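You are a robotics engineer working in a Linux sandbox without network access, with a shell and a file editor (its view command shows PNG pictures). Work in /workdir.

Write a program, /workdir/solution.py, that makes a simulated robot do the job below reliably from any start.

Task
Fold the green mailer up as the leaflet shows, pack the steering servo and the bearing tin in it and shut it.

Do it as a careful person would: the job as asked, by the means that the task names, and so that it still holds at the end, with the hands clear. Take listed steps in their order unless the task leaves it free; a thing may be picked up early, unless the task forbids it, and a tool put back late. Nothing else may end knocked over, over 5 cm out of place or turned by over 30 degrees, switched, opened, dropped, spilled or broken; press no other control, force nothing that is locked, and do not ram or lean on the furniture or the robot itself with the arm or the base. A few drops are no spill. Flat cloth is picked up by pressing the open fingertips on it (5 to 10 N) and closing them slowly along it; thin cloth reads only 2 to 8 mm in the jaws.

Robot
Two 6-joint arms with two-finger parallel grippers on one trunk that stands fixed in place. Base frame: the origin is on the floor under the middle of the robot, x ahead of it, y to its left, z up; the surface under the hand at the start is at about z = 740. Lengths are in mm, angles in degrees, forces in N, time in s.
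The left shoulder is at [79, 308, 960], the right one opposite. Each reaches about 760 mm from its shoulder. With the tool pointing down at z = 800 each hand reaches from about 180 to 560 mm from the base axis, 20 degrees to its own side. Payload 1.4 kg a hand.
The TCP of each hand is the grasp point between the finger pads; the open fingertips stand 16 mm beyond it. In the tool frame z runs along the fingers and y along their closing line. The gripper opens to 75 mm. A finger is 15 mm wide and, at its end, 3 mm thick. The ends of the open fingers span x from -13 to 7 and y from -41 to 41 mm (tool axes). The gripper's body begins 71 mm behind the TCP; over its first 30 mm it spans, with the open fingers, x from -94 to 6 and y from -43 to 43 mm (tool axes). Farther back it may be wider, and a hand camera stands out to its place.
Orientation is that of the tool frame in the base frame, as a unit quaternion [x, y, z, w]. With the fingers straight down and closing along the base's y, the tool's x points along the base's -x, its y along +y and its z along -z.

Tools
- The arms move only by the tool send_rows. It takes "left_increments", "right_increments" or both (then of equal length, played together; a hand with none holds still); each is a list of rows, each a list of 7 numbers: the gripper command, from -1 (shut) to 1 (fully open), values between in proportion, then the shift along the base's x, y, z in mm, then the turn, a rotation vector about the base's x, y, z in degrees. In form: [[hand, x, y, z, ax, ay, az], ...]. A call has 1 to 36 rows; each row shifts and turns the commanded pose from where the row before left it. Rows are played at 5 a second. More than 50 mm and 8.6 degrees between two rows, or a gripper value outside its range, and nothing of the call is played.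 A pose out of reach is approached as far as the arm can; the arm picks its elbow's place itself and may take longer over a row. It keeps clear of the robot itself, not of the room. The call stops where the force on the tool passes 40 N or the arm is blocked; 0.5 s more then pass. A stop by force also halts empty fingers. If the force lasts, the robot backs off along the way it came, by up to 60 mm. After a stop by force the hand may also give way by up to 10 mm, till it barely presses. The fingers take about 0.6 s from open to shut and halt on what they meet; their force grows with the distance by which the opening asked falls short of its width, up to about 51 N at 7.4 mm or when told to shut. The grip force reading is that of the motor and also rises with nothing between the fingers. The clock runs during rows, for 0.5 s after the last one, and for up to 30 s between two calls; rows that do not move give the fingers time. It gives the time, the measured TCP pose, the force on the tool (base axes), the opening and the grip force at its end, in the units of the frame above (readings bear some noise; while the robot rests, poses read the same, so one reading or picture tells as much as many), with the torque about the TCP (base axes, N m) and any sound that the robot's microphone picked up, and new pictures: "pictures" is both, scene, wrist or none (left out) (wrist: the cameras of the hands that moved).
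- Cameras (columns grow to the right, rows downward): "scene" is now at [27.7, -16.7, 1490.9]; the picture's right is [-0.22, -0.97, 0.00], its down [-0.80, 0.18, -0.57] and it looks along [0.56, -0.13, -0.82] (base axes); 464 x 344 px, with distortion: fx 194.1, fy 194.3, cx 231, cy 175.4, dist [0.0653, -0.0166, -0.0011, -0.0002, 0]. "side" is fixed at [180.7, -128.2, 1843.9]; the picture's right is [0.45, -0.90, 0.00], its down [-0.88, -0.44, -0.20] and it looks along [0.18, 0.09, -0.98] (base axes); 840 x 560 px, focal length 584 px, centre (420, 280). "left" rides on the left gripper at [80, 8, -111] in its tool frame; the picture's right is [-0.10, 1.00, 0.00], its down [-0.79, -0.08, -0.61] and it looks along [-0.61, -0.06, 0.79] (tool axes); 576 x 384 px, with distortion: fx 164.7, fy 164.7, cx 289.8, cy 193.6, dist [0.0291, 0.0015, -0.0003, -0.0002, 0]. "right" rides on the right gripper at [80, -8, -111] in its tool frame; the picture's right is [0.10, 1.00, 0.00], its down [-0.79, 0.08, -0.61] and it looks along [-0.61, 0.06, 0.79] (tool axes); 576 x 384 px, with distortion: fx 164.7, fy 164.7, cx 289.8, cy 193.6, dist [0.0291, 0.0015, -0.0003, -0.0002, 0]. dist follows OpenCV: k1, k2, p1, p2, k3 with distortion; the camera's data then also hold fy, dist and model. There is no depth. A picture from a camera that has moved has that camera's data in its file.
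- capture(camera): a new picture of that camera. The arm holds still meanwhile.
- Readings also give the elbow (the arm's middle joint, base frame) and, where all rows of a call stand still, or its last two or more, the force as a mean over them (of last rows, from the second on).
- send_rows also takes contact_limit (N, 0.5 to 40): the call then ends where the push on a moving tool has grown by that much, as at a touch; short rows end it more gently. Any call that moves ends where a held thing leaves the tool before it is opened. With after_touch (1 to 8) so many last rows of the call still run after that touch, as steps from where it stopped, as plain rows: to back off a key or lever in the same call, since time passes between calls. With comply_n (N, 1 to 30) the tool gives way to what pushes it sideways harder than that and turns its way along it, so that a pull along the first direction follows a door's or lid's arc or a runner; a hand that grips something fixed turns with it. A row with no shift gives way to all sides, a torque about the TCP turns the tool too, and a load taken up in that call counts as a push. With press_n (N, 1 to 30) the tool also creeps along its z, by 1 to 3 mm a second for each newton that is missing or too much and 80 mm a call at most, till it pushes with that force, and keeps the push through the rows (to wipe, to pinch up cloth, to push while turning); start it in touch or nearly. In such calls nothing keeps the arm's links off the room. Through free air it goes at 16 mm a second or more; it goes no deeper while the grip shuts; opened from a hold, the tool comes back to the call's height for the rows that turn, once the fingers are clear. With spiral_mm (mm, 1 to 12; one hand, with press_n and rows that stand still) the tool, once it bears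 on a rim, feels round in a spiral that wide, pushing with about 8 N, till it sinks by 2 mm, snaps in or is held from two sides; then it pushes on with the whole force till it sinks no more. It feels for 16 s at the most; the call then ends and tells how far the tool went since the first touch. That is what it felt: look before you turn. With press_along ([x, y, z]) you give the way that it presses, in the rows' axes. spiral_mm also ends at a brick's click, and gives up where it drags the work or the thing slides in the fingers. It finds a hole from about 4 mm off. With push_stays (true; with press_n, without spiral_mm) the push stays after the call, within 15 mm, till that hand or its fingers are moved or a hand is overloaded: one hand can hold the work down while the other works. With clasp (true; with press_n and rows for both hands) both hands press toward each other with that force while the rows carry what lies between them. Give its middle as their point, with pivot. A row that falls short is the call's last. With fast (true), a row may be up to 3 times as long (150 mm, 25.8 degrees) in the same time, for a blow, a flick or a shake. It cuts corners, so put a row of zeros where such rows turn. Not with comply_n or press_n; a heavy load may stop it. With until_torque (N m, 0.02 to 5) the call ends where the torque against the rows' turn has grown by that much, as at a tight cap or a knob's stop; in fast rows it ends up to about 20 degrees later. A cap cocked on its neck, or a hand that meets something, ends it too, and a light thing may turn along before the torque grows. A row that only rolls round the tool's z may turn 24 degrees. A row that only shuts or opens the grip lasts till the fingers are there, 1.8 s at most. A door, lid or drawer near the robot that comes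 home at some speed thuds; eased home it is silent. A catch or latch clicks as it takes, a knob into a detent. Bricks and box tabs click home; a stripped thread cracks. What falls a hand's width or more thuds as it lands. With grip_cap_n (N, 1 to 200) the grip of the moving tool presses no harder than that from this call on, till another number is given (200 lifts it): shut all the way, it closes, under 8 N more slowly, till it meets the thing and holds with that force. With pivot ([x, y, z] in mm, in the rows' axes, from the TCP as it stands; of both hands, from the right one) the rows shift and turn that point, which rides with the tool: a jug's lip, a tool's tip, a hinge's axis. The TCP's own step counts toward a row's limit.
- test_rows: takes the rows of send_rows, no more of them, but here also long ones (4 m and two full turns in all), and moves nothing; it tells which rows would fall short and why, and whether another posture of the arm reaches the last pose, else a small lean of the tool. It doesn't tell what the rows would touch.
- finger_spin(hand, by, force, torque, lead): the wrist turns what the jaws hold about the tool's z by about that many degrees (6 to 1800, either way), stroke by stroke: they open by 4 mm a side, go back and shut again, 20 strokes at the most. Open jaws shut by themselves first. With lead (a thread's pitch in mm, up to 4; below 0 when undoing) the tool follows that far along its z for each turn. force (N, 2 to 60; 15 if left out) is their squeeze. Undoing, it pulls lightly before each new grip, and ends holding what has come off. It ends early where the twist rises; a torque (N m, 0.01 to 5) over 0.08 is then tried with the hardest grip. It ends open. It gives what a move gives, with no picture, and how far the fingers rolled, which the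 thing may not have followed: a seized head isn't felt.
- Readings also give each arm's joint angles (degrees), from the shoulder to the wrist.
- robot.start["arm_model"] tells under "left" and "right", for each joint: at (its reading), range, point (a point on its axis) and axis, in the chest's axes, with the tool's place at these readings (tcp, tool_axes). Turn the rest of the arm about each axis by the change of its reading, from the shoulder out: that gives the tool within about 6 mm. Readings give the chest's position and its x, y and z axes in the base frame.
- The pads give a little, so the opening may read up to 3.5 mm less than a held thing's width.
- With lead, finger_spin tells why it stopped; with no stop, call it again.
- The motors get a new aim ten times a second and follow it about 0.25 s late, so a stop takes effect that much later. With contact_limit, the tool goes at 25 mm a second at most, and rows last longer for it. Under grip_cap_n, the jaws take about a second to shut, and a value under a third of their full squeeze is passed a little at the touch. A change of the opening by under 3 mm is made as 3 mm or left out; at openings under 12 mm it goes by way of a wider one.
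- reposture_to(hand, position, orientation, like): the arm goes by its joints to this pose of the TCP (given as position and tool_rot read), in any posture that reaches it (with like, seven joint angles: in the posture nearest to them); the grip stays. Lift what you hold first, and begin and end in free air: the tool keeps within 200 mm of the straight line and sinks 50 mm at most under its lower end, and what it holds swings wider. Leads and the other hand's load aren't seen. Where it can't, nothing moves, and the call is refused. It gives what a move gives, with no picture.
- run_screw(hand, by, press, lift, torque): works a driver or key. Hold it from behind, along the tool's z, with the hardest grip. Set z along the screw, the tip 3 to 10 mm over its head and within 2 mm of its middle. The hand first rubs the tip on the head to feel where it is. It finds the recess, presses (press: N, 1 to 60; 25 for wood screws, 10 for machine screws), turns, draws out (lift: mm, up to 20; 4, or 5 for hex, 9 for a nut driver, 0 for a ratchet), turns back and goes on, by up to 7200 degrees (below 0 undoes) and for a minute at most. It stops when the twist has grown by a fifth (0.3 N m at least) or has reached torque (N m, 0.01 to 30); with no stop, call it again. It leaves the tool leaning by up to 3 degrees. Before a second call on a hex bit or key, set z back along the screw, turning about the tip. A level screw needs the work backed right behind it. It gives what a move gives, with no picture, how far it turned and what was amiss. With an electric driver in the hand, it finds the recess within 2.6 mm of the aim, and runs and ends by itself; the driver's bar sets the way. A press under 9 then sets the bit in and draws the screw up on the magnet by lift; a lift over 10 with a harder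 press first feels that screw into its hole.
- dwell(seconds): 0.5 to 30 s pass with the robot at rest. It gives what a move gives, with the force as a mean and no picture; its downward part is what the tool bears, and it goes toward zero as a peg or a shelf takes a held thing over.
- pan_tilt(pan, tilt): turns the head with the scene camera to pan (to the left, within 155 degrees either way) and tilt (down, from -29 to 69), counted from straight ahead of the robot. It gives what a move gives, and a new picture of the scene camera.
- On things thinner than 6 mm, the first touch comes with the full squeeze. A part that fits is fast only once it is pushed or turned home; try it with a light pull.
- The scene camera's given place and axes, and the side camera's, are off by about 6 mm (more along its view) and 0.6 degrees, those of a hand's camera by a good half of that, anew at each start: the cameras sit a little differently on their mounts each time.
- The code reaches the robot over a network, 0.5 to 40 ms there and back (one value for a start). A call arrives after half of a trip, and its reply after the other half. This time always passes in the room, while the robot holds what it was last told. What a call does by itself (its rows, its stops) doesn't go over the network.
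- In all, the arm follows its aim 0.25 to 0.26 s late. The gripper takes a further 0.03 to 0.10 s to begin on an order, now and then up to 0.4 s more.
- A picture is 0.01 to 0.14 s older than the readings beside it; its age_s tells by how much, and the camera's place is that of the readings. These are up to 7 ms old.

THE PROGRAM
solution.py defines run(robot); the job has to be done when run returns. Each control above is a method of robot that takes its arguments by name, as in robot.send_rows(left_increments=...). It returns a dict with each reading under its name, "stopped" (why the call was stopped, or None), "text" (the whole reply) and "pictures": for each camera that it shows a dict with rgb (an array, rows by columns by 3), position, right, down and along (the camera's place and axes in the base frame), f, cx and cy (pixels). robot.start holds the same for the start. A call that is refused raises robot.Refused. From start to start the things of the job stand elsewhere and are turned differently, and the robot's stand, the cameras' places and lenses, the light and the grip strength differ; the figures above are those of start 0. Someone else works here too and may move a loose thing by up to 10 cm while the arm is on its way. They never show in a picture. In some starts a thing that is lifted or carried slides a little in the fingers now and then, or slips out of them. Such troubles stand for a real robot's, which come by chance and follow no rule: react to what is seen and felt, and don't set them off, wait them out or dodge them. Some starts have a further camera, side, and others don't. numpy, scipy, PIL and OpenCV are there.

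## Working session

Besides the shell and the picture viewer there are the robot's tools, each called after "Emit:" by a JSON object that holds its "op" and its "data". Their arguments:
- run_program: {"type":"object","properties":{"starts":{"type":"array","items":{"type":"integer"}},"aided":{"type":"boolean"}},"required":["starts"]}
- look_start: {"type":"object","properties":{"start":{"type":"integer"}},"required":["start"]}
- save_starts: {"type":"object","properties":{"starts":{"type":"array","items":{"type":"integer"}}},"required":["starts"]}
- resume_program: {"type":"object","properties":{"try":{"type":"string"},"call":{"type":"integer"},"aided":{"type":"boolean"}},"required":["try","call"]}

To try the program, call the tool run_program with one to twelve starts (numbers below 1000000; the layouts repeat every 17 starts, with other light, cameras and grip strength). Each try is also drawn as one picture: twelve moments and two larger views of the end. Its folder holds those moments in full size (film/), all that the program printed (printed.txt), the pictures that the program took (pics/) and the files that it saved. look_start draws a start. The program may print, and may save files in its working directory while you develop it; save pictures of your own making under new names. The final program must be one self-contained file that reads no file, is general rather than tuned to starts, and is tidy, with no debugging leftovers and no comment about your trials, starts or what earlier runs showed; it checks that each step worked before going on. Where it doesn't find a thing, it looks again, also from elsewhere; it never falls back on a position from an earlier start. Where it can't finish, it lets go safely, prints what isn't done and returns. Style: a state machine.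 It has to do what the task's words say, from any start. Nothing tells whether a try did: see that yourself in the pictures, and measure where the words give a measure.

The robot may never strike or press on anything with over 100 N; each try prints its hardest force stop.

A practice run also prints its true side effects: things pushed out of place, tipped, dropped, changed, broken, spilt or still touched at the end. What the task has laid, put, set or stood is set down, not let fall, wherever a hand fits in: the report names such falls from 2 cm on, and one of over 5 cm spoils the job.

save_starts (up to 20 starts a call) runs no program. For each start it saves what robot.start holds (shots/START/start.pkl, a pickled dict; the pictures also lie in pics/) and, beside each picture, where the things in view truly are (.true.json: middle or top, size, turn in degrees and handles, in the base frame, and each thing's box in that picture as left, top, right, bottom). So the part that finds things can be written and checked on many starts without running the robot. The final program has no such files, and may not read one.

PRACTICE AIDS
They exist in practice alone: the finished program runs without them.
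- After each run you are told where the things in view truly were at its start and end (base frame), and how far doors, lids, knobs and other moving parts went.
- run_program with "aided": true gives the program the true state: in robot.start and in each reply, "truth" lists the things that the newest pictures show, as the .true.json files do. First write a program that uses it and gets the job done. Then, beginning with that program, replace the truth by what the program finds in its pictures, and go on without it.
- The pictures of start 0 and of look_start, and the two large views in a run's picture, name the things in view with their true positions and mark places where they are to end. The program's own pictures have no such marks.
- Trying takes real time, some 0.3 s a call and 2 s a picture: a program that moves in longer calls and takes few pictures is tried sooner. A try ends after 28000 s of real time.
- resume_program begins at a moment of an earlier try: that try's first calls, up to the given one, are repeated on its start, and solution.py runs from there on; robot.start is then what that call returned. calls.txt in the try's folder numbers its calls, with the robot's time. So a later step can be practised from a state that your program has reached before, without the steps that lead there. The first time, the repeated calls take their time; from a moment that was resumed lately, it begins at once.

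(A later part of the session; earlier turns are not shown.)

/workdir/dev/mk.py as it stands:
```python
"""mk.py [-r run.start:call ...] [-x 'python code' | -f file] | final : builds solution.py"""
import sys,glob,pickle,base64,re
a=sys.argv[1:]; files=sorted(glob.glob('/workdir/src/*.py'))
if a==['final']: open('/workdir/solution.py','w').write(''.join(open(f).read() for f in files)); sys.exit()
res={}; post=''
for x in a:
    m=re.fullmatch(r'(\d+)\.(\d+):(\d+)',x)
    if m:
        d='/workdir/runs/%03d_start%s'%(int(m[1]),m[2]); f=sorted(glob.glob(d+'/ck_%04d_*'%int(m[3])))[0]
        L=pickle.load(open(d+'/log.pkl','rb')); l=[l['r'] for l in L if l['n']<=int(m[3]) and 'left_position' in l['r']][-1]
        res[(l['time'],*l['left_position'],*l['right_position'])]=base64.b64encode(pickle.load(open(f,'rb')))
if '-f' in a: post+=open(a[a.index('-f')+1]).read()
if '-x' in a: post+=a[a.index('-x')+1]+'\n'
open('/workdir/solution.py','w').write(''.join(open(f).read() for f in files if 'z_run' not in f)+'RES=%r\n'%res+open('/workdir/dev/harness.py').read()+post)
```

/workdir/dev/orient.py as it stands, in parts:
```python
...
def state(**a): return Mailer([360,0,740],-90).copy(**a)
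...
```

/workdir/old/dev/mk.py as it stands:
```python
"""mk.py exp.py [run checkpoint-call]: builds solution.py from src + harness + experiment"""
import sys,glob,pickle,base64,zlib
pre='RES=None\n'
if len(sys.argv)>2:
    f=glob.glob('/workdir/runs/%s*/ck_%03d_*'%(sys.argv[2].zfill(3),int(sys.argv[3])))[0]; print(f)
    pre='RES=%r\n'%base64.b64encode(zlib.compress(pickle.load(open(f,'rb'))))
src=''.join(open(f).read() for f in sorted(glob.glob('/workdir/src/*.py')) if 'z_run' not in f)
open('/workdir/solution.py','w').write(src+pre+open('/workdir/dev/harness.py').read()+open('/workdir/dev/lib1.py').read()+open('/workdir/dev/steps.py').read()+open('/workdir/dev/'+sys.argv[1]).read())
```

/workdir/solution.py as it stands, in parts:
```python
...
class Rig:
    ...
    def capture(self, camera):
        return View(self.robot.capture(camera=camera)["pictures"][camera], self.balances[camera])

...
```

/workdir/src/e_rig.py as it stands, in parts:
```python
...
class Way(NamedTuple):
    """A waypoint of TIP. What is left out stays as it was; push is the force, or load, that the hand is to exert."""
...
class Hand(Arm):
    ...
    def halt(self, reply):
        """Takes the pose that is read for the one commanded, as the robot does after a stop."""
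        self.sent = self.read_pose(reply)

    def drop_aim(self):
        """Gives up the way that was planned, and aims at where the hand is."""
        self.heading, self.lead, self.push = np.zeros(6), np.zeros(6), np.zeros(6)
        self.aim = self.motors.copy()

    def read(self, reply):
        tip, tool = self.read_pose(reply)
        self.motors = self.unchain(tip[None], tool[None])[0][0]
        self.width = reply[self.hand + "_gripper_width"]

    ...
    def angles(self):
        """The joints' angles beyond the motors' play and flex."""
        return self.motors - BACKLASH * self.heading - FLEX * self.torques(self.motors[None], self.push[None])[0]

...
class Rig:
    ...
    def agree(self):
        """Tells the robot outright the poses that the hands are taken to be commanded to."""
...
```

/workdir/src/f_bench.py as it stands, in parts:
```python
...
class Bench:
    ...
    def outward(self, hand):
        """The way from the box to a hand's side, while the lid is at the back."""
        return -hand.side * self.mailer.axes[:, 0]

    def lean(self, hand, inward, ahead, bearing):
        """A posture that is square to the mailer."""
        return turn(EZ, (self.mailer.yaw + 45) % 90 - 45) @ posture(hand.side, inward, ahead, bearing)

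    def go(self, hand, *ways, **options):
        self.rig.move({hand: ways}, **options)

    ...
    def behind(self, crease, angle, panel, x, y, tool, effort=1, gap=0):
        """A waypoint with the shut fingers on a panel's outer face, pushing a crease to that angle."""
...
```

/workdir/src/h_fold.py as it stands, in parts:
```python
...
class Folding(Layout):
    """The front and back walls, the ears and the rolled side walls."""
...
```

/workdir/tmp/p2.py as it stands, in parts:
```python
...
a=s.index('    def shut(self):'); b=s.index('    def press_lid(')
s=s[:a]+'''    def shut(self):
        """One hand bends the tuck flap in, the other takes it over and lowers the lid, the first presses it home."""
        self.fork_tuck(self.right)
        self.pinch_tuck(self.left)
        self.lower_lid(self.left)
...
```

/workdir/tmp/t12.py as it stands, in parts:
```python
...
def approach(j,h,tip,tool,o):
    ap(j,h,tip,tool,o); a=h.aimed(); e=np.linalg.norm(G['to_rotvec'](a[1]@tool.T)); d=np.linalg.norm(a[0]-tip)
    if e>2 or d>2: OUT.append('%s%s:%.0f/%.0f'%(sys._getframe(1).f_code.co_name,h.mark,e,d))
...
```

View /workdir/tmp/a.png

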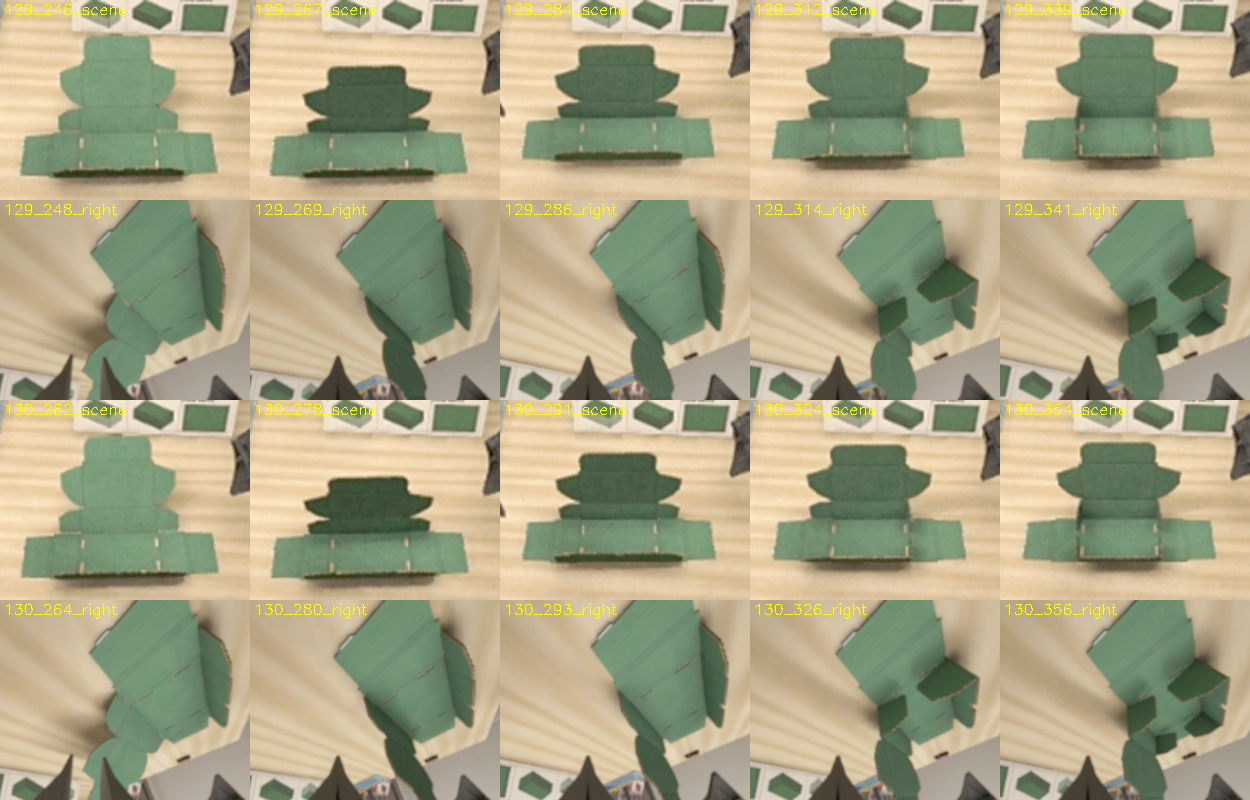

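```bash
cd /workdir; awk '$4!="send_rows"' runs/129_start6001/calls.txt | awk '$1>200 && $1<360' | tr '\n' ';'; ls runs/130_start6001/ck*| tail -12
cat > tmp/x.py <<'E'
TRACE=('make_side','roll_side','click_side','right_back','roll_again')
STOP=lambda job: len(job.locked)==1 or job.tries[('make_side',job.right)]>1 and job.state[0]=='make_side'
def patch(job):
    st=job.rig.robot.start
    for h in job.hands: h.read(st); h.halt(st); h.drop_aim(); h.opening=h.width
    job.rig.agree(); job.upset=True; job.state=('inspect',); job.rig.robot.truth={}
E
python3 dev/mk.py 130.6001:319 -f tmp/x.py
```

```text
201 397.5 s capture;202 397.5 s capture;204 403.2 s capture;214 424.6 s capture;215 424.6 s capture;216 424.7 s capture;218 428.6 s capture;229 469.2 s dwell;233 478.9 s capture;234 478.9 s capture;235 479.0 s capture;237 484.8 s capture;249 505.5 s capture;250 505.5 s capture;251 505.5 s capture;253 511.0 s capture;262 543.5 s dwell;271 572.2 s dwell;275 582.3 s capture;276 582.3 s capture;277 582.4 s capture;279 586.7 s capture;290 620.4 s dwell;296 646.2 s dwell;300 655.4 s capture;301 655.4 s capture;302 655.4 s capture;304 660.0 s capture;315 686.9 s dwell;323 700.3 s capture;324 700.4 s capture;355 780.9 s capture;356 780.9 s capture;357 781.0 s capture;359 786.8 s capture;runs/130_start6001/ck_0232_fold_back.pkl
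runs/130_start6001/ck_0243_inspect.pkl
runs/130_start6001/ck_0247_shift.pkl
runs/130_start6001/ck_0256_inspect.pkl
runs/130_start6001/ck_0260_fold_ears.pkl
runs/130_start6001/ck_0287_inspect.pkl
runs/130_start6001/ck_0291_fold_ears.pkl
runs/130_start6001/ck_0315_inspect.pkl
runs/130_start6001/ck_0319_make_side.pkl
runs/130_start6001/ck_0369_inspect.pkl
runs/130_start6001/ck_0373_make_side.pkl
runs/130_start6001/ck_0414_end.pkl
```

Emit:
{"op": "resume_program", "data": {"try": "129_start6001", "call": 302, "aided": true}}

```text
start 6001: the program ran to its end; ended at 896 s after 148 calls; force stops 0; side effects: none; picture: runs/131_start6001/film.png
truly, at the start (base frame, mm): green mailer middle [383.0, -140.0, 741.0], turned -120.0 degrees; steering servo middle [473.0, 240.0, 750.0], turned -125.0 degrees; green mailer inside top [386.0, -142.0, 743.0], turned -120.0 degrees; bearing tin middle [466.0, -376.0, 748.0], turned -86.0 degrees; green mailer right outer wall middle [323.0, -244.0, 741.0], turned to -0.0 degrees (shut 90.0, open 0.0); green mailer right wall top middle [306.0, -273.0, 741.0], turned to 0.0 degrees (shut 90.0, open 0.0); green mailer right inner wall middle [290.0, -301.0, 741.0], turned to 0.0 degrees (shut 90.0, open 0.0); green mailer right front ear middle [256.0, -195.0, 741.0], turned to -0.0 degrees (shut 90.0, open 0.0); green mailer right back ear middle [399.0, -277.0, 741.0], turned to 0.0 degrees (shut 90.0, open 0.0); green mailer front wall middle [310.0, -98.0, 741.0], turned to 0.0 degrees (shut 90.0, open 0.0); green mailer back wall middle [455.0, -182.0, 741.0], turned to -0.0 degrees (shut 90.0, open 0.0); green mailer right lid wing middle [476.0, -310.0, 741.0], turned to 0.0 degrees (shut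 90.0, open 0.0); green mailer lid middle [526.0, -222.0, 741.0], turned to -0.0 degrees (shut 90.0, open 0.0); green mailer left outer wall middle [443.0, -35.0, 741.0], turned to -0.0 degrees (shut 90.0, open 0.0); green mailer left front ear middle [367.0, -3.0, 741.0], turned to -0.0 degrees (shut 90.0, open 0.0); green mailer left back ear middle [509.0, -84.0, 741.0], turned to 0.0 degrees (shut 90.0, open 0.0)
truly, at the end (base frame, mm): green mailer middle [390.0, 1.0, 741.0], turned -89.0 degrees; steering servo middle [412.0, 438.0, 750.0], turned 180.0 degrees; green mailer inside top [394.0, 1.0, 743.0], turned -89.0 degrees; bearing tin middle [405.0, -433.0, 748.0], turned -146.0 degrees; green mailer left front ear middle [356.0, 92.0, 771.0], turned to 79.4 degrees (shut 90.0, open 0.0); green mailer front wall middle [334.0, -1.0, 771.0], turned to 87.4 degrees (shut 90.0, open 0.0); green mailer left back ear middle [419.0, 92.0, 771.0], turned to 82.7 degrees (shut 90.0, open 0.0); green mailer left outer wall middle [387.0, 121.0, 742.0], turned to 0.2 degrees (shut 90.0, open 0.0); green mailer left lid wing middle [445.0, 103.0, 853.0], turned to 1.0 degrees (shut 90.0, open 0.0); green mailer right wall top middle [392.0, -87.0, 801.0], turned to 80.5 degrees (shut 90.0, open 0.0); green mailer left wall top middle [386.0, 154.0, 742.0], turned to 0.9 degrees (shut 90.0, open 0.0); green mailer right lid wing middle [449.0, -99.0, 853.0], turned to 1.4 degrees (shut 90.0, open 0.0); green mailer lid middle [447.0, 2.0, 853.0], turned to 0.6 degrees (shut 90.0, open 0.0); green mailer right outer wall middle [392.0, -90.0, 771.0], turned to 89.6 degrees (shut 90.0, open 0.0); green mailer right front ear middle [360.0, -88.0, 771.0], turned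 to 89.5 degrees (shut 90.0, open 0.0); green mailer back wall middle [445.0, 2.0, 771.0], turned to 87.8 degrees (shut 90.0, open 0.0)
truly, parts that move: green mailer right outer wall turns from 90 (shut) to 0 (open) degrees: -0 at the start, -0.2 to 90.4 on the way, 89.6 at the end; green mailer right wall top turns from 90 (shut) to 0 (open) degrees: 0 at the start, -6.8 to 88.5 on the way, 80.5 at the end; green mailer right inner wall turns from 90 (shut) to 0 (open) degrees: 0 at the start, -0.5 to 111.9 on the way, 98.7 at the end; green mailer right front ear turns from 90 (shut) to 0 (open) degrees: -0 at the start, -14.1 to 144.5 on the way, 89.5 at the end; green mailer right back ear turns from 90 (shut) to 0 (open) degrees: 0 at the start, -9.7 to 140.7 on the way, 89.5 at the end; green mailer front wall turns from 90 (shut) to 0 (open) degrees: 0 at the start, 0 to 141.6 on the way, 87.4 at the end; green mailer back wall turns from 90 (shut) to 0 (open) degrees: -0 at the start, -0.1 to 90.9 on the way, 87.8 at the end; green mailer right lid wing turns from 90 (shut) to 0 (open) degrees: 0 at the start, -1.1 to 2.5 on the way, 1.4 at the end
467 END inspect
```

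```bash
cd /workdir; cut -c1-190 runs/131_start6001/log.txt; sed -n '/^class Mailer/,$p' src/b_card.py | head -20; sed -n 1,45p src/b_card.py
```

```text
     (397,1) -89 e(0,-0) 0.4  front=0(+75) back=0(+71) feR=86(+8) beR=84(+6) feL=85(+9) beL=83(+6)
325 make_side right
    335 make_side>crack_side>go_ in row 21 (left hand): the held thing left the tool; the commanded pose 
      343 make_side:9  L(-55,-66,28) e(-8,-11,-13) r(-2,1,-0) F(1,-0,2) w0 front=68 back=71 oR=8 (395,6) -88 t0
     (388,6) -87 e(1,2) 0.2  feL=82(+10)
      349 right_back:9  R(104,54,109) e(1,-3,-7) r(-0,-1,0) F(1,6,-0) w0 back=77 feL=79 (372,9) -96 t0
      351 right_back:11  R(193,93,110) e(0,5,-1) r(1,-0,-1) F(-1,-7,1) w0 (372,9) -96 t0
      354 roll_side:5  R(236,-8,5) e(1,-0,-3) r(0,-1,0) F(1,-0,2) w0 (372,9) -96 t0
      356 roll_side:6  R(198,-10,3) e(1,-2,-5) r(0,-1,0) F(1,2,-2) w0 (373,18) -96 t0
      358 roll_side:8  R(118,-11,85) e(-2,-2,-1) r(0,-0,0) F(0,3,-2) w65 oR=10 (371,65) -97 t0
      360 roll_side:8  R(79,-15,46) e(4,-10,-11) r(-2,-2,0) F(1,-2,1) w72 (371,65) -97 t0
      362 roll_side:8  R(82,-20,29) e(9,-14,-15) r(-2,-2,0) F(2,-3,0) w63 (371,65) -97 t0
      364 roll_side:8  R(82,-10,19) e(1,-2,-3) r(0,-1,0) F(2,-2,1) w35 (371,65) -97 t0
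      366 click_side:8  R(87,-9,19) e(-0,-1,-3) r(-0,-1,0) F(-3,3,-1) w0 (371,65) -97 t0
      368 click_side:10  R(95,-25,5) e(8,-17,-7) r(-3,-2,1) F(1,-5,26) w0 oR=-0 (370,59) -100 t0
      370 click_side:14  R(86,-9,21) e(0,-1,-3) r(-0,-0,1) F(0,-0,-4) w15 oR=7 (370,62) -99 t0
      372 click_side:15  R(85,-7,22) e(-2,1,0) r(0,0,1) F(-1,0,1) w0 (371,63) -99 t0
      374 click_side:10  R(92,-20,5) e(5,-12,-7) r(-2,-1,1) F(0,-3,24) w0 oR=-0 (371,60) -101 t0
      376 click_side:14  R(88,-12,21) e(1,-3,-3) r(-0,-0,1) F(1,-0,-2) w15 back=76 oR=6 (371,62) -101 t0
      378 click_side:15  R(87,-9,21) e(-0,-1,-0) r(0,-0,0) F(1,-1,1) w0 (371,64) -101 t0
      380 click_side:10  R(94,-23,3) e(7,-15,-9) r(-3,-1,1) F(-0,-3,26) w0 oR=-0 (371,60) -103 t0
      382 click_side:14  R(88,-10,19) e(2,-2,-4) r(-0,-0,1) F(0,-0,-3) w15 oR=6 (372,65) -102 t0
      384 click_side:15  R(87,-9,20) e(-0,-1,-2) r(0,-0,0) F(-0,1,0) w0 (372,65) -102 t0
      386 click_side:10  R(93,-20,5) e(6,-11,-7) r(-2,-1,1) F(-0,-4,19) w0 back=73 oR=-0 (372,62) -104 t0
      388 click_side:14  R(88,-10,21) e(2,-2,-3) r(-0,-0,1) F(0,-0,-3) w15 oR=6 (373,66) -104 t0
      390 click_side:15  R(88,-9,21) e(1,-1,-1) r(0,-0,0) F(0,-0,1) w0 (373,67) -104 t0
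      392 click_side:10  R(94,-23,3) e(7,-14,-9) r(-3,-1,1) F(-0,-3,26) w1 oR=-0 (373,63) -106 t0
      394 click_side:14  R(87,-8,20) e(1,0,-4) r(-0,-1,1) F(0,1,-2) w15 oR=6 (373,67) -105 t0
      396 click_side:15  R(88,-8,20) e(1,1,-2) r(0,-0,0) F(-1,1,-0) w0 (374,69) -105 t0
      398 click_side:18  R(89,-9,21) e(2,-0,-3) r(-0,-1,0) F(0,1,-2) w35 (374,69) -105 t0
      400 click_side:21  R(202,-15,104) e(4,8,-0) r(2,-2,-3) F(1,-3,-0) w35 (374,69) -105 t0
     (370,68) -104 e(1,1) -0.6 
405 shift 
     (385,0) -90 e(0,1) -0.3  front=85(+1)
419 make_side right
      437 make_side:9  L(-46,-56,39) e(1,-1,-1) r(-1,-1,-0) F(1,0,10) w2 oR=20 (391,0) -89 t0
     (387,2) -89 e(1,4) 0.3  feR=85(-22) feL=79(+16)
      443 right_back:9  R(104,57,111) e(2,1,-5) r(0,-1,0) F(1,7,-1) w0 front=87 back=91 lid=2 oR=19 wR=2 (391,0) -89 t2
      445 right_back:11  R(194,91,108) e(2,3,-2) r(1,-1,-1) F(-1,-6,1) w0 back=83 (391,0) -89 t0
      448 roll_side:5  R(235,-9,22) e(2,-1,-1) r(0,-1,0) F(1,-0,2) w0 (391,0) -89 t0
      450 roll_side:6  R(197,-11,18) e(2,-3,-5) r(0,-1,0) F(2,3,-2) w0 (391,0) -89 t0
      452 roll_side:8  R(120,-10,86) e(-0,-2,1) r(0,-0,0) F(0,3,-1) w65 back=81 oR=88 tR=5 iR=4 feR=89 beR=89 (391,0) -89 t0
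      454 roll_side:8  R(78,-11,51) e(2,-5,-6) r(-1,-1,-0) F(3,-3,3) w71 oR=90 tR=67 iR=18 (391,0) -89 t0
      456 roll_side:8  R(71,-12,38) e(-3,-6,-5) r(-1,0,1) F(2,-2,3) w61 tR=78 iR=37 (391,0) -89 t0
      458 roll_side:8  R(79,-10,22) e(-2,-2,-0) r(0,0,-0) F(2,-1,3) w33 front=85 back=84 tR=88 iR=62 (391,0) -89 t0
      460 click_side:8  R(90,-8,22) e(2,0,0) r(1,-1,-0) F(-3,2,-0) w8 tR=68 iR=112 (392,1) -88 t0
    461 heard click, click
      462 click_side:10  R(87,-9,6) e(-0,-0,-6) r(0,-0,0) F(-1,-0,16) w9 back=87 tR=82 iR=99 (391,1) -88 t0
      464 click_side:18  R(89,-9,22) e(1,-1,-2) r(-0,-1,0) F(0,1,-3) w35 front=87 (391,1) -89 t2
      466 click_side:21  R(202,-15,102) e(5,8,-2) r(2,-2,-3) F(1,-3,-1) w35 lid=1 (391,1) -89 t2
467 END inspect
class Mailer:
    """Where the mailer lies and how far each crease is folded. Tipped, it rests on its back wall, not its base."""

    def __init__(self, origin, yaw, angles=None, tipped=False):
        self.origin, self.yaw, self.tipped = np.array(origin, float), float(yaw), tipped
        self.angles = dict(angles or dict.fromkeys(CREASES, 0.0))

    def copy(self, **angles):
        return Mailer(self.origin, self.yaw, {**self.angles, **angles}, self.tipped)

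    def moved(self, x, y, yaw):
        return Mailer(self.origin + vec(x, y, 0), self.yaw + yaw, self.angles, self.tipped)

    def roll(self, side):
        """Takes the wall of side L or R to be finished."""
        self.angles.update({name + side: angle for name, angle in LOCKED.items()}, front=89, back=89)

    def gap(self, other):
        """About how far the card moves from this place to the other's."""
        return norm(other.origin - self.origin) + 2 * abs(other.yaw - self.yaw)
# ------------------------------------------------------------------ the mailer
# Its own frame: x along the base to the right, y toward the lid, z up from the table.

CARD = 3.0  # its thickness


def mirrored(half):
    return half + [(-x, y) for x, y in reversed(half)]


def build_panels():
    """name: (parent, point on the crease, crease axis, outline in the flat blank)"""
    corner = [(52.5 + 22 * np.cos(a), 248.5 + 22 * np.sin(a)) for a in np.radians([0, 22, 45, 68, 90])]
    notch = [(10.5, -113), (9.1, -107.8), (5.2, -103.9)]
    panels = {
        "base": (None, (0, 0), EX, mirrored([(90.7, -54), (90.7, 54)])),
        "front": ("base", (0, -54), -EX, mirrored([(0.1, -102.5)] + notch[::-1] + [(87.4, -113), (87.4, -54)])),
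        "back": ("base", (0, 54), EX, mirrored([(87.4, 54), (87.4, 113)])),
        "lid": ("back", (0, 113), EX, mirrored([(79.2, 113), (79.2, 217.5)])),
        "tuck": ("lid", (0, 217.5), EX, mirrored([(74.5, 217.5)] + corner)),
    }
    ear = [(87.4, 57), (133, 57), (137, 61), (137, 96), (112, 110), (87.4, 111)]
    wing = [(79.2, 116), (90, 118), (102, 125.5), (115, 139), (129, 160), (129, 193), (79.2, 210.5)]
    for s, side in ((1, "R"), (-1, "L")):
        parts = {
            "outer": ("base", 90.7, [(90.7, -54.5), (149.9, -54.5), (149.9, 54.5), (90.7, 54.5)]),
            "top": ("outer" + side, 149.9, [(149.9, -51), (156.6, -51), (156.6, 51), (149.9, 51)]),
            "inner": ("top" + side, 156.6, [(156.6, -51), (214, -48), (214, 48), (156.6, 51)]),
            "front_ear": ("front", 87.4, [(x, -y) for x, y in reversed(ear)]),
            "back_ear": ("back", 87.4, ear),
            "wing": ("lid", 79.2, wing),
        }
        for name, (parent, x, outline) in parts.items():
            panels[name + side] = (parent, (s * x, 0), -s * EY, [(s * a, b) for a, b in outline[::s]])
    return panels


PANELS = build_panels()
NAMES = list(PANELS)
CREASES = NAMES[1:]
LOCKED = dict(outer=89.6, top=81, inner=99, front_ear=89.5, back_ear=89.5)  # a finished side
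CREASE_LENGTHS = dict(front=175, back=175, lid=158, front_ear=54, back_ear=54)


def lineage(name):
```

```bash
cd /workdir; sed -n 303,356p runs/129_start6001/calls.txt | tr '\n' ';' | sed 's/ s send_rows//g'; cat > tmp/probe.py <<'E'
def run(robot):
    out=[]
    for k in('left_position','right_position','left_gripper_width','right_gripper_width','left_wrist_force','right_wrist_force'): out.append('%s %s'%(k,robot.start[k]))
    t={}
    for c in('scene','right','left'):
        for x in robot.capture(camera=c)['truth']: t[x['name']]=x
    m=t['green mailer']; out.append(str((m['centre'],m['yaw'],m['tilt'])))
    out.append(' '.join('%s=%.0f'%(n[13:],x['now']) for n,x in t.items() if 'now' in x))
    print('\n'.join(out))
E
cp tmp/probe.py solution.py
```

```text
303 659.9;304 660.0 s capture;305 661.8;306 662.5;307 664.2;308 668.8;309 670.5;310 671.2;311 672.2;312 673.1;313 675.6;314 680.4;315 686.9 s dwell;316 688.4;317 691.2;318 692.2;319 693.9;320 695.6;321 696.7;322 700.3;323 700.3 s capture;324 700.4 s capture;325 704.6;326 707.5;327 709.7;328 711.6;329 713.1;330 714.9;331 720.2;332 724.2;333 727.0;334 729.5;335 732.2;336 734.8;337 737.3;338 739.4;339 742.0;340 744.7;341 746.8;342 749.3;343 752.3;344 754.4;345 756.9;346 759.5;347 761.6;348 764.1;349 767.6;350 769.7;351 771.4;352 773.4;353 775.5;354 780.9;355 780.9 s capture;356 780.9 s capture;
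```

Emit:
{"op": "resume_program", "data": {"try": "129_start6001", "call": 324, "aided": true}}

```text
start 6001: the program ran to its end; ended at 701 s after 3 calls; force stops 0; side effects: px mailer front is still touched; picture: runs/132_start6001/film.png
truly, at the start (base frame, mm): green mailer middle [383.0, -140.0, 741.0], turned -120.0 degrees; steering servo middle [473.0, 240.0, 750.0], turned -125.0 degrees; green mailer inside top [386.0, -142.0, 743.0], turned -120.0 degrees; bearing tin middle [466.0, -376.0, 748.0], turned -86.0 degrees; green mailer right outer wall middle [323.0, -244.0, 741.0], turned to -0.0 degrees (shut 90.0, open 0.0); green mailer right wall top middle [306.0, -273.0, 741.0], turned to 0.0 degrees (shut 90.0, open 0.0); green mailer right inner wall middle [290.0, -301.0, 741.0], turned to 0.0 degrees (shut 90.0, open 0.0); green mailer right front ear middle [256.0, -195.0, 741.0], turned to -0.0 degrees (shut 90.0, open 0.0); green mailer right back ear middle [399.0, -277.0, 741.0], turned to 0.0 degrees (shut 90.0, open 0.0); green mailer front wall middle [310.0, -98.0, 741.0], turned to 0.0 degrees (shut 90.0, open 0.0); green mailer back wall middle [455.0, -182.0, 741.0], turned to -0.0 degrees (shut 90.0, open 0.0); green mailer right lid wing middle [476.0, -310.0, 741.0], turned to 0.0 degrees (shut 90.0, open 0.0); green mailer lid middle [526.0, -222.0, 741.0], turned to -0.0 degrees (shut 90.0, open 0.0); green mailer left outer wall middle [443.0, -35.0, 741.0], turned to -0.0 degrees (shut 90.0, open 0.0); green mailer left front ear middle [367.0, -3.0, 741.0], turned to -0.0 degrees (shut 90.0, open 0.0); green mailer left back ear middle [509.0, -84.0, 741.0], turned to 0.0 degrees (shut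 90.0, open 0.0)
truly, at the end (base frame, mm): green mailer middle [401.0, 11.0, 742.0], turned -88.0 degrees; steering servo middle [412.0, 438.0, 750.0], turned 180.0 degrees; green mailer inside top [405.0, 11.0, 743.0], turned -88.0 degrees; bearing tin middle [405.0, -433.0, 748.0], turned -146.0 degrees; green mailer left front ear middle [365.0, 99.0, 772.0], turned to 85.1 degrees (shut 90.0, open 0.0); green mailer front wall middle [345.0, 8.0, 771.0], turned to 84.7 degrees (shut 90.0, open 0.0); green mailer left outer wall middle [396.0, 131.0, 742.0], turned to 0.2 degrees (shut 90.0, open 0.0); green mailer left back ear middle [438.0, 102.0, 776.0], turned to 83.2 degrees (shut 90.0, open 0.0); green mailer left wall top middle [395.0, 164.0, 742.0], turned to -0.1 degrees (shut 90.0, open 0.0); green mailer back wall middle [465.0, 13.0, 770.0], turned to 71.4 degrees (shut 90.0, open 0.0); green mailer left inner wall middle [394.0, 196.0, 742.0], turned to -0.0 degrees (shut 90.0, open 0.0); green mailer right front ear middle [372.0, -80.0, 772.0], turned to 85.6 degrees (shut 90.0, open 0.0); green mailer left lid wing middle [486.0, 115.0, 848.0], turned to 1.2 degrees (shut 90.0, open 0.0); green mailer lid middle [490.0, 14.0, 847.0], turned to 0.6 degrees (shut 90.0, open 0.0); green mailer right back ear middle [446.0, -78.0, 776.0], turned to 83.3 degrees (shut 90.0, open 0.0); green mailer right outer wall middle [406.0, -108.0, 752.0], turned to 20.2 degrees (shut 90.0, open 0.0)
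truly, parts that move: green mailer right outer wall turns from 90 (shut) to 0 (open) degrees: -0 at the start, -0 to 40.9 on the way, 20.2 at the end; green mailer right wall top turns from 90 (shut) to 0 (open) degrees: 0 at the start, 0 to 0.7 on the way, 0.7 at the end; green mailer right inner wall turns from 90 (shut) to 0 (open) degrees: 0 at the start, 0 to 0 on the way, 0 at the end; green mailer right front ear turns from 90 (shut) to 0 (open) degrees: -0 at the start, -0 to 86 on the way, 85.6 at the end; green mailer right back ear turns from 90 (shut) to 0 (open) degrees: 0 at the start, 0 to 83.7 on the way, 83.3 at the end; green mailer front wall turns from 90 (shut) to 0 (open) degrees: 0 at the start, 0 to 85.8 on the way, 84.7 at the end; green mailer back wall turns from 90 (shut) to 0 (open) degrees: -0 at the start, -0 to 71.4 on the way, 71.4 at the end; green mailer right lid wing turns from 90 (shut) to 0 (open) degrees: 0 at the start, 0 to 0.1 on the way, 0.1 at the end
left_position [343.0, 60.0, 796.4]
right_position [489.1, -331.4, 975.3]
left_gripper_width 2.4
right_gripper_width 0.0
left_wrist_force [-1.2, -1.0, 6.8]
right_wrist_force [-6.7, 2.9, -2.4]
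([401.0, 11.0, 742.0], -88.0, 0)
left front ear=85 front wall=85 left outer wall=0 left back ear=83 left wall top=-0 back wall=71 left inner wall=-0 right front ear=86 left lid wing=1 lid=1 right back ear=83 right outer wall=20
```

Emit:
{"op": "resume_program", "data": {"try": "129_start6001", "call": 333, "aided": true}}

```text
start 6001: the program ran to its end; ended at 726 s after 3 calls; force stops 0; side effects: px mailer front is still touched; picture: runs/133_start6001/film.png
truly, at the start (base frame, mm): green mailer middle [383.0, -140.0, 741.0], turned -120.0 degrees; steering servo middle [473.0, 240.0, 750.0], turned -125.0 degrees; green mailer inside top [386.0, -142.0, 743.0], turned -120.0 degrees; bearing tin middle [466.0, -376.0, 748.0], turned -86.0 degrees; green mailer right outer wall middle [323.0, -244.0, 741.0], turned to -0.0 degrees (shut 90.0, open 0.0); green mailer right wall top middle [306.0, -273.0, 741.0], turned to 0.0 degrees (shut 90.0, open 0.0); green mailer right inner wall middle [290.0, -301.0, 741.0], turned to 0.0 degrees (shut 90.0, open 0.0); green mailer right front ear middle [256.0, -195.0, 741.0], turned to -0.0 degrees (shut 90.0, open 0.0); green mailer right back ear middle [399.0, -277.0, 741.0], turned to 0.0 degrees (shut 90.0, open 0.0); green mailer front wall middle [310.0, -98.0, 741.0], turned to 0.0 degrees (shut 90.0, open 0.0); green mailer back wall middle [455.0, -182.0, 741.0], turned to -0.0 degrees (shut 90.0, open 0.0); green mailer right lid wing middle [476.0, -310.0, 741.0], turned to 0.0 degrees (shut 90.0, open 0.0); green mailer lid middle [526.0, -222.0, 741.0], turned to -0.0 degrees (shut 90.0, open 0.0); green mailer left outer wall middle [443.0, -35.0, 741.0], turned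 to -0.0 degrees (shut 90.0, open 0.0); green mailer left front ear middle [367.0, -3.0, 741.0], turned to -0.0 degrees (shut 90.0, open 0.0); green mailer left back ear middle [509.0, -84.0, 741.0], turned to 0.0 degrees (shut 90.0, open 0.0)
truly, at the end (base frame, mm): green mailer middle [401.0, 11.0, 742.0], turned -88.0 degrees; steering servo middle [412.0, 438.0, 750.0], turned 180.0 degrees; green mailer inside top [405.0, 11.0, 743.0], turned -88.0 degrees; bearing tin middle [405.0, -433.0, 748.0], turned -146.0 degrees; green mailer left front ear middle [365.0, 99.0, 772.0], turned to 85.0 degrees (shut 90.0, open 0.0); green mailer front wall middle [345.0, 8.0, 771.0], turned to 84.7 degrees (shut 90.0, open 0.0); green mailer left outer wall middle [397.0, 131.0, 742.0], turned to 0.2 degrees (shut 90.0, open 0.0); green mailer left back ear middle [438.0, 102.0, 776.0], turned to 83.2 degrees (shut 90.0, open 0.0); green mailer left wall top middle [395.0, 164.0, 742.0], turned to -0.1 degrees (shut 90.0, open 0.0); green mailer back wall middle [465.0, 13.0, 770.0], turned to 71.4 degrees (shut 90.0, open 0.0); green mailer right inner wall middle [408.0, -169.0, 775.0], turned to 0.0 degrees (shut 90.0, open 0.0); green mailer left inner wall middle [394.0, 196.0, 742.0], turned to -0.1 degrees (shut 90.0, open 0.0); green mailer right front ear middle [372.0, -80.0, 772.0], turned to 85.5 degrees (shut 90.0, open 0.0); green mailer left lid wing middle [486.0, 115.0, 848.0], turned to 1.2 degrees (shut 90.0, open 0.0); green mailer right wall top middle [407.0, -139.0, 763.0], turned to 0.7 degrees (shut 90.0, open 0.0); green mailer lid middle [490.0, 14.0, 847.0], turned to 0.6 degrees (shut 90.0, open 0.0)
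truly, parts that move: green mailer right outer wall turns from 90 (shut) to 0 (open) degrees: -0 at the start, -0 to 20.2 on the way, 20.2 at the end; green mailer right wall top turns from 90 (shut) to 0 (open) degrees: 0 at the start, 0 to 0.7 on the way, 0.7 at the end; green mailer right inner wall turns from 90 (shut) to 0 (open) degrees: 0 at the start, 0 to 0 on the way, 0 at the end; green mailer right front ear turns from 90 (shut) to 0 (open) degrees: -0 at the start, -0 to 85.6 on the way, 85.5 at the end; green mailer right back ear turns from 90 (shut) to 0 (open) degrees: 0 at the start, 0 to 83.3 on the way, 83.2 at the end; green mailer front wall turns from 90 (shut) to 0 (open) degrees: 0 at the start, 0 to 84.7 on the way, 84.7 at the end; green mailer back wall turns from 90 (shut) to 0 (open) degrees: -0 at the start, -0 to 71.4 on the way, 71.4 at the end; green mailer right lid wing turns from 90 (shut) to 0 (open) degrees: 0 at the start, 0 to 0 on the way, 0 at the end
left_position [343.2, 60.4, 796.5]
right_position [344.7, -205.3, 905.7]
left_gripper_width 2.4
right_gripper_width 60.9
left_wrist_force [-0.9, -1.4, 6.7]
right_wrist_force [-2.1, -3.2, -1.7]
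([401.0, 11.0, 742.0], -88.0, 0)
left front ear=85 front wall=85 left outer wall=0 left back ear=83 left wall top=-0 back wall=71 right inner wall=0 left inner wall=-0 right front ear=86 left lid wing=1 right wall top=1 lid=1
```

```bash
cd /workdir; python3 - <<'E'
import cv2,numpy as np,glob
def f(p,b,s):
    i=cv2.imread(p)[b[1]:b[3],b[0]:b[2]]; i=cv2.resize(i,None,fx=s,fy=s,interpolation=cv2.INTER_CUBIC); i=(255*(i/255.)**.55).astype('u1'); cv2.putText(i,p[5:9]+p[-13:-4],(3,14),0,.5,(0,255,255),1); return i
A='runs/129_start6001/pics/'
c=(130,40,330,190); d=(130,20,430,245)
cv2.imwrite('tmp/a.png',np.vstack([np.hstack([f(A+'%d_left.png'%n,c,2) for n in(340,398,415)]),np.hstack([f(A+'%d_left.png'%n,d,4/3) for n in(418,460,504)])]))
E
```

```text
(no output)
```

View /workdir/tmp/a.png

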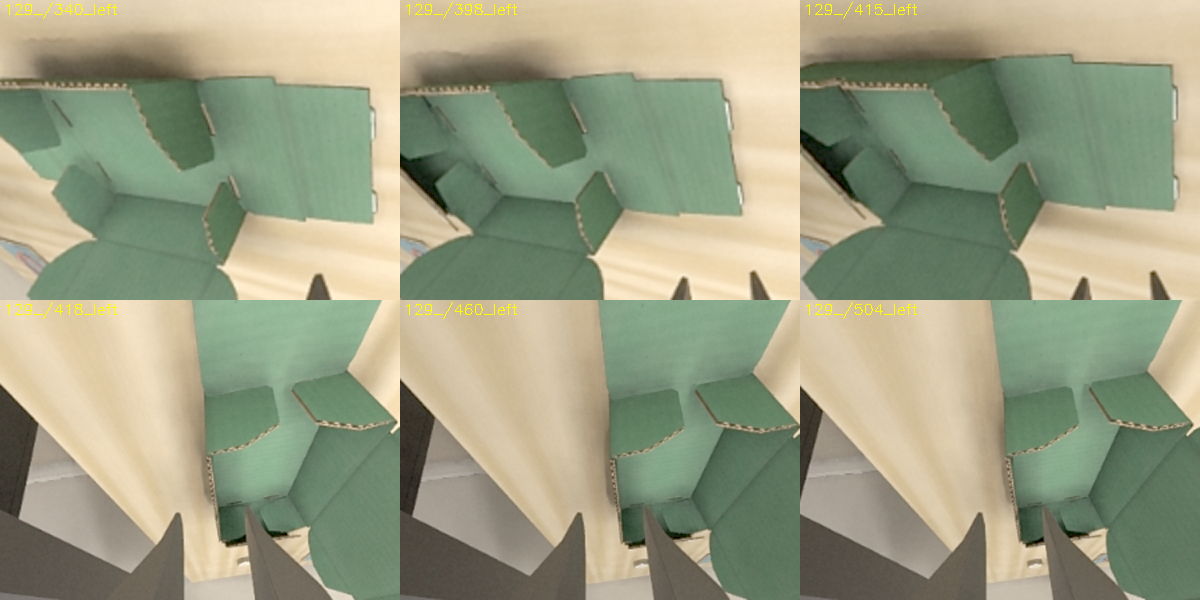

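```bash
cd /workdir
cat > tmp/x.py <<'E'
TRACE=('make_side','roll_side','click_side','right_back','roll_again')
STOP=lambda job: len(job.locked)==1 or job.tries[('make_side',job.right)]>1 and job.state[0]=='make_side'
_rb=Folding.right_back
def right_back(self,hand):
    if self.tries[('make_side',hand)]>1: return _rb(self,hand)
    m, out, tool = self.mailer, self.outward(hand), self.lean(hand, 55, -5, -10)
    def way(angle, effort, gap=0): return self.behind("back", angle, "wing" + hand.mark, -103 * hand.side, 168, tool, effort, gap)
    first = way(min(m.angles["back"], 76) - 6, 0, 3)
    self.approach(hand, first.tip + 60 * out, tool, 0)
    self.go(hand, Way(first.tip, rows=4), *[way(a, 0.3) for a in (72,75,78)], Way(rows=2))
    m.angles["back"] = 86
    self.go(hand, way(74,0), Way(way(74, 0).tip + 90 * out))
Folding.right_back=right_back
E
python3 dev/mk.py 130.6001:319 -f tmp/x.py; grep -c . runs/130_start6001/calls.txt; sed -n 316,321p runs/130_start6001/calls.txt
```

```text
414
316 668.9 s send_rows
317 669.0 s capture
318 669.0 s capture
319 669.0 s capture
320 673.6 s send_rows
321 673.6 s capture
```

Emit:
{"op": "resume_program", "data": {"try": "130_start6001", "call": 319, "aided": true}}

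```text
start 6001: the program ran to its end; ended at 768 s after 62 calls; force stops 0; side effects: none; picture: runs/134_start6001/film.png
truly, at the start (base frame, mm): green mailer middle [383.0, -140.0, 741.0], turned -120.0 degrees; steering servo middle [473.0, 240.0, 750.0], turned -125.0 degrees; green mailer inside top [386.0, -142.0, 743.0], turned -120.0 degrees; bearing tin middle [466.0, -376.0, 748.0], turned -86.0 degrees; green mailer right outer wall middle [323.0, -244.0, 741.0], turned to -0.0 degrees (shut 90.0, open 0.0); green mailer right wall top middle [306.0, -273.0, 741.0], turned to 0.0 degrees (shut 90.0, open 0.0); green mailer right inner wall middle [290.0, -301.0, 741.0], turned to 0.0 degrees (shut 90.0, open 0.0); green mailer right front ear middle [256.0, -195.0, 741.0], turned to -0.0 degrees (shut 90.0, open 0.0); green mailer right back ear middle [399.0, -277.0, 741.0], turned to 0.0 degrees (shut 90.0, open 0.0); green mailer front wall middle [310.0, -98.0, 741.0], turned to 0.0 degrees (shut 90.0, open 0.0); green mailer back wall middle [455.0, -182.0, 741.0], turned to -0.0 degrees (shut 90.0, open 0.0); green mailer right lid wing middle [476.0, -310.0, 741.0], turned to 0.0 degrees (shut 90.0, open 0.0); green mailer lid middle [526.0, -222.0, 741.0], turned to -0.0 degrees (shut 90.0, open 0.0); green mailer left outer wall middle [443.0, -35.0, 741.0], turned to -0.0 degrees (shut 90.0, open 0.0); green mailer left front ear middle [367.0, -3.0, 741.0], turned to -0.0 degrees (shut 90.0, open 0.0); green mailer left back ear middle [509.0, -84.0, 741.0], turned to 0.0 degrees (shut 90.0, open 0.0)
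truly, at the end (base frame, mm): green mailer middle [394.0, 1.0, 741.0], turned -89.0 degrees; steering servo middle [406.0, 438.0, 750.0], turned -178.0 degrees; green mailer inside top [398.0, 1.0, 743.0], turned -89.0 degrees; bearing tin middle [408.0, -433.0, 748.0], turned -146.0 degrees; green mailer left front ear middle [361.0, 90.0, 771.0], turned to 85.8 degrees (shut 90.0, open 0.0); green mailer front wall middle [338.0, 0.0, 771.0], turned to 87.4 degrees (shut 90.0, open 0.0); green mailer left back ear middle [424.0, 92.0, 771.0], turned to 81.5 degrees (shut 90.0, open 0.0); green mailer left lid wing middle [444.0, 103.0, 853.0], turned to 1.1 degrees (shut 90.0, open 0.0); green mailer left outer wall middle [392.0, 121.0, 742.0], turned to 0.3 degrees (shut 90.0, open 0.0); green mailer right lid wing middle [447.0, -99.0, 853.0], turned to 0.8 degrees (shut 90.0, open 0.0); green mailer right wall top middle [395.0, -87.0, 801.0], turned to 80.9 degrees (shut 90.0, open 0.0); green mailer left wall top middle [392.0, 154.0, 742.0], turned to -0.0 degrees (shut 90.0, open 0.0); green mailer lid middle [446.0, 2.0, 853.0], turned to 6.9 degrees (shut 90.0, open 0.0); green mailer right outer wall middle [395.0, -90.0, 771.0], turned to 89.6 degrees (shut 90.0, open 0.0); green mailer right front ear middle [363.0, -87.0, 771.0], turned to 89.5 degrees (shut 90.0, open 0.0); green mailer right inner wall middle [395.0, -83.0, 773.0], turned to 98.3 degrees (shut 90.0, open 0.0)
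truly, parts that move: green mailer right outer wall turns from 90 (shut) to 0 (open) degrees: -0 at the start, -0.1 to 90.4 on the way, 89.6 at the end; green mailer right wall top turns from 90 (shut) to 0 (open) degrees: 0 at the start, -6.6 to 82.1 on the way, 80.9 at the end; green mailer right inner wall turns from 90 (shut) to 0 (open) degrees: 0 at the start, -0.5 to 111.9 on the way, 98.3 at the end; green mailer right front ear turns from 90 (shut) to 0 (open) degrees: -0 at the start, -12.8 to 144.6 on the way, 89.5 at the end; green mailer right back ear turns from 90 (shut) to 0 (open) degrees: 0 at the start, -11.1 to 139.1 on the way, 89.5 at the end; green mailer front wall turns from 90 (shut) to 0 (open) degrees: 0 at the start, 0 to 141 on the way, 87.4 at the end; green mailer back wall turns from 90 (shut) to 0 (open) degrees: -0 at the start, -0 to 87.6 on the way, 87.6 at the end; green mailer right lid wing turns from 90 (shut) to 0 (open) degrees: 0 at the start, 0 to 0.8 on the way, 0.8 at the end
381 END inspect
```

```bash
cd /workdir; cut -c1-170 runs/134_start6001/log.txt
```

```text
319 make_side right
      339 make_side:9  L(-48,-59,40) e(-1,-4,-1) r(-1,-1,-0) F(0,-1,9) w2 front=85 oR=21 (395,3) -88 t0
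     (392,3) -88 e(1,2) -0.3 
      345 right_back:6  R(104,77,109) e(1,-1,-5) r(-0,-0,0) F(1,7,-1) w0 back=81 (395,3) -88 t0
      347 right_back:8  R(193,90,115) e(0,5,3) r(1,0,-1) F(-2,-5,0) w0 (395,3) -88 t0
      350 roll_side:5  R(234,-8,24) e(1,0,1) r(0,0,0) F(1,-1,1) w0 (395,3) -88 t0
      352 roll_side:6  R(194,-10,21) e(-1,-2,-2) r(0,-0,0) F(1,4,-3) w0 (395,3) -88 t0
      354 roll_side:8  R(118,-10,88) e(-2,-1,2) r(0,0,0) F(1,3,-1) w65 oR=88 tR=5 iR=4 feR=89 beR=89 (395,3) -88 t0
      356 roll_side:8  R(75,-11,55) e(-0,-5,-2) r(-1,0,0) F(3,-3,3) w71 oR=90 tR=58 iR=21 beR=91 (395,3) -88 t0
      358 roll_side:8  R(72,-10,39) e(-1,-4,-5) r(-1,0,1) F(2,-3,2) w61 tR=67 iR=50 (395,3) -88 t0
      360 roll_side:8  R(78,-8,26) e(-3,0,3) r(0,1,1) F(2,-2,3) w34 tR=72 iR=76 (395,3) -88 t0
      362 click_side:8  R(89,-7,25) e(2,1,3) r(0,-0,-0) F(-3,3,-0) w8 back=82 tR=68 iR=112 (396,3) -88 t0
      364 click_side:10  R(86,-8,6) e(-1,0,-6) r(0,1,0) F(-2,1,14) w9 tR=76 iR=105 (396,3) -88 t0
      366 click_side:14  R(87,-7,25) e(0,1,1) r(0,0,0) F(1,-0,-2) w15 tR=73 (395,3) -88 t0
      368 click_side:15  R(89,-8,24) e(2,0,2) r(-0,0,0) F(0,-1,1) w9 iR=107 (395,3) -88 t0
      370 click_side:10  R(87,-8,6) e(-1,-0,-6) r(0,1,0) F(-1,0,17) w9 tR=80 iR=101 (395,3) -88 t0
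      372 click_side:14  R(87,-8,24) e(1,0,-0) r(-0,0,0) F(0,-1,-2) w15 tR=78 (395,2) -89 t0
      374 click_side:15  R(90,-8,23) e(3,-0,2) r(-0,-0,0) F(-0,-0,2) w9 iR=103 (395,2) -89 t0
    375 heard click, click
      376 click_side:10  R(88,-9,5) e(0,-1,-7) r(-0,0,0) F(-1,0,18) w9 back=87 tR=82 iR=98 (395,2) -89 t0
      378 click_side:18  R(87,-5,25) e(-0,3,1) r(0,0,0) F(1,1,-3) w35 front=87 (394,1) -89 t1
      380 click_side:21  R(201,-15,104) e(4,8,-0) r(2,-1,-2) F(1,-3,-0) w35 (394,1) -89 t1
381 END inspect
```

```bash
cd /workdir; sed -n '/^def posture/,/^$/p' src/c_arm.py src/a_base.py
```

```text
def posture(side, inward, ahead, bearing):
    """Tool axes for the left (side 1) or right (side -1) hand.
```

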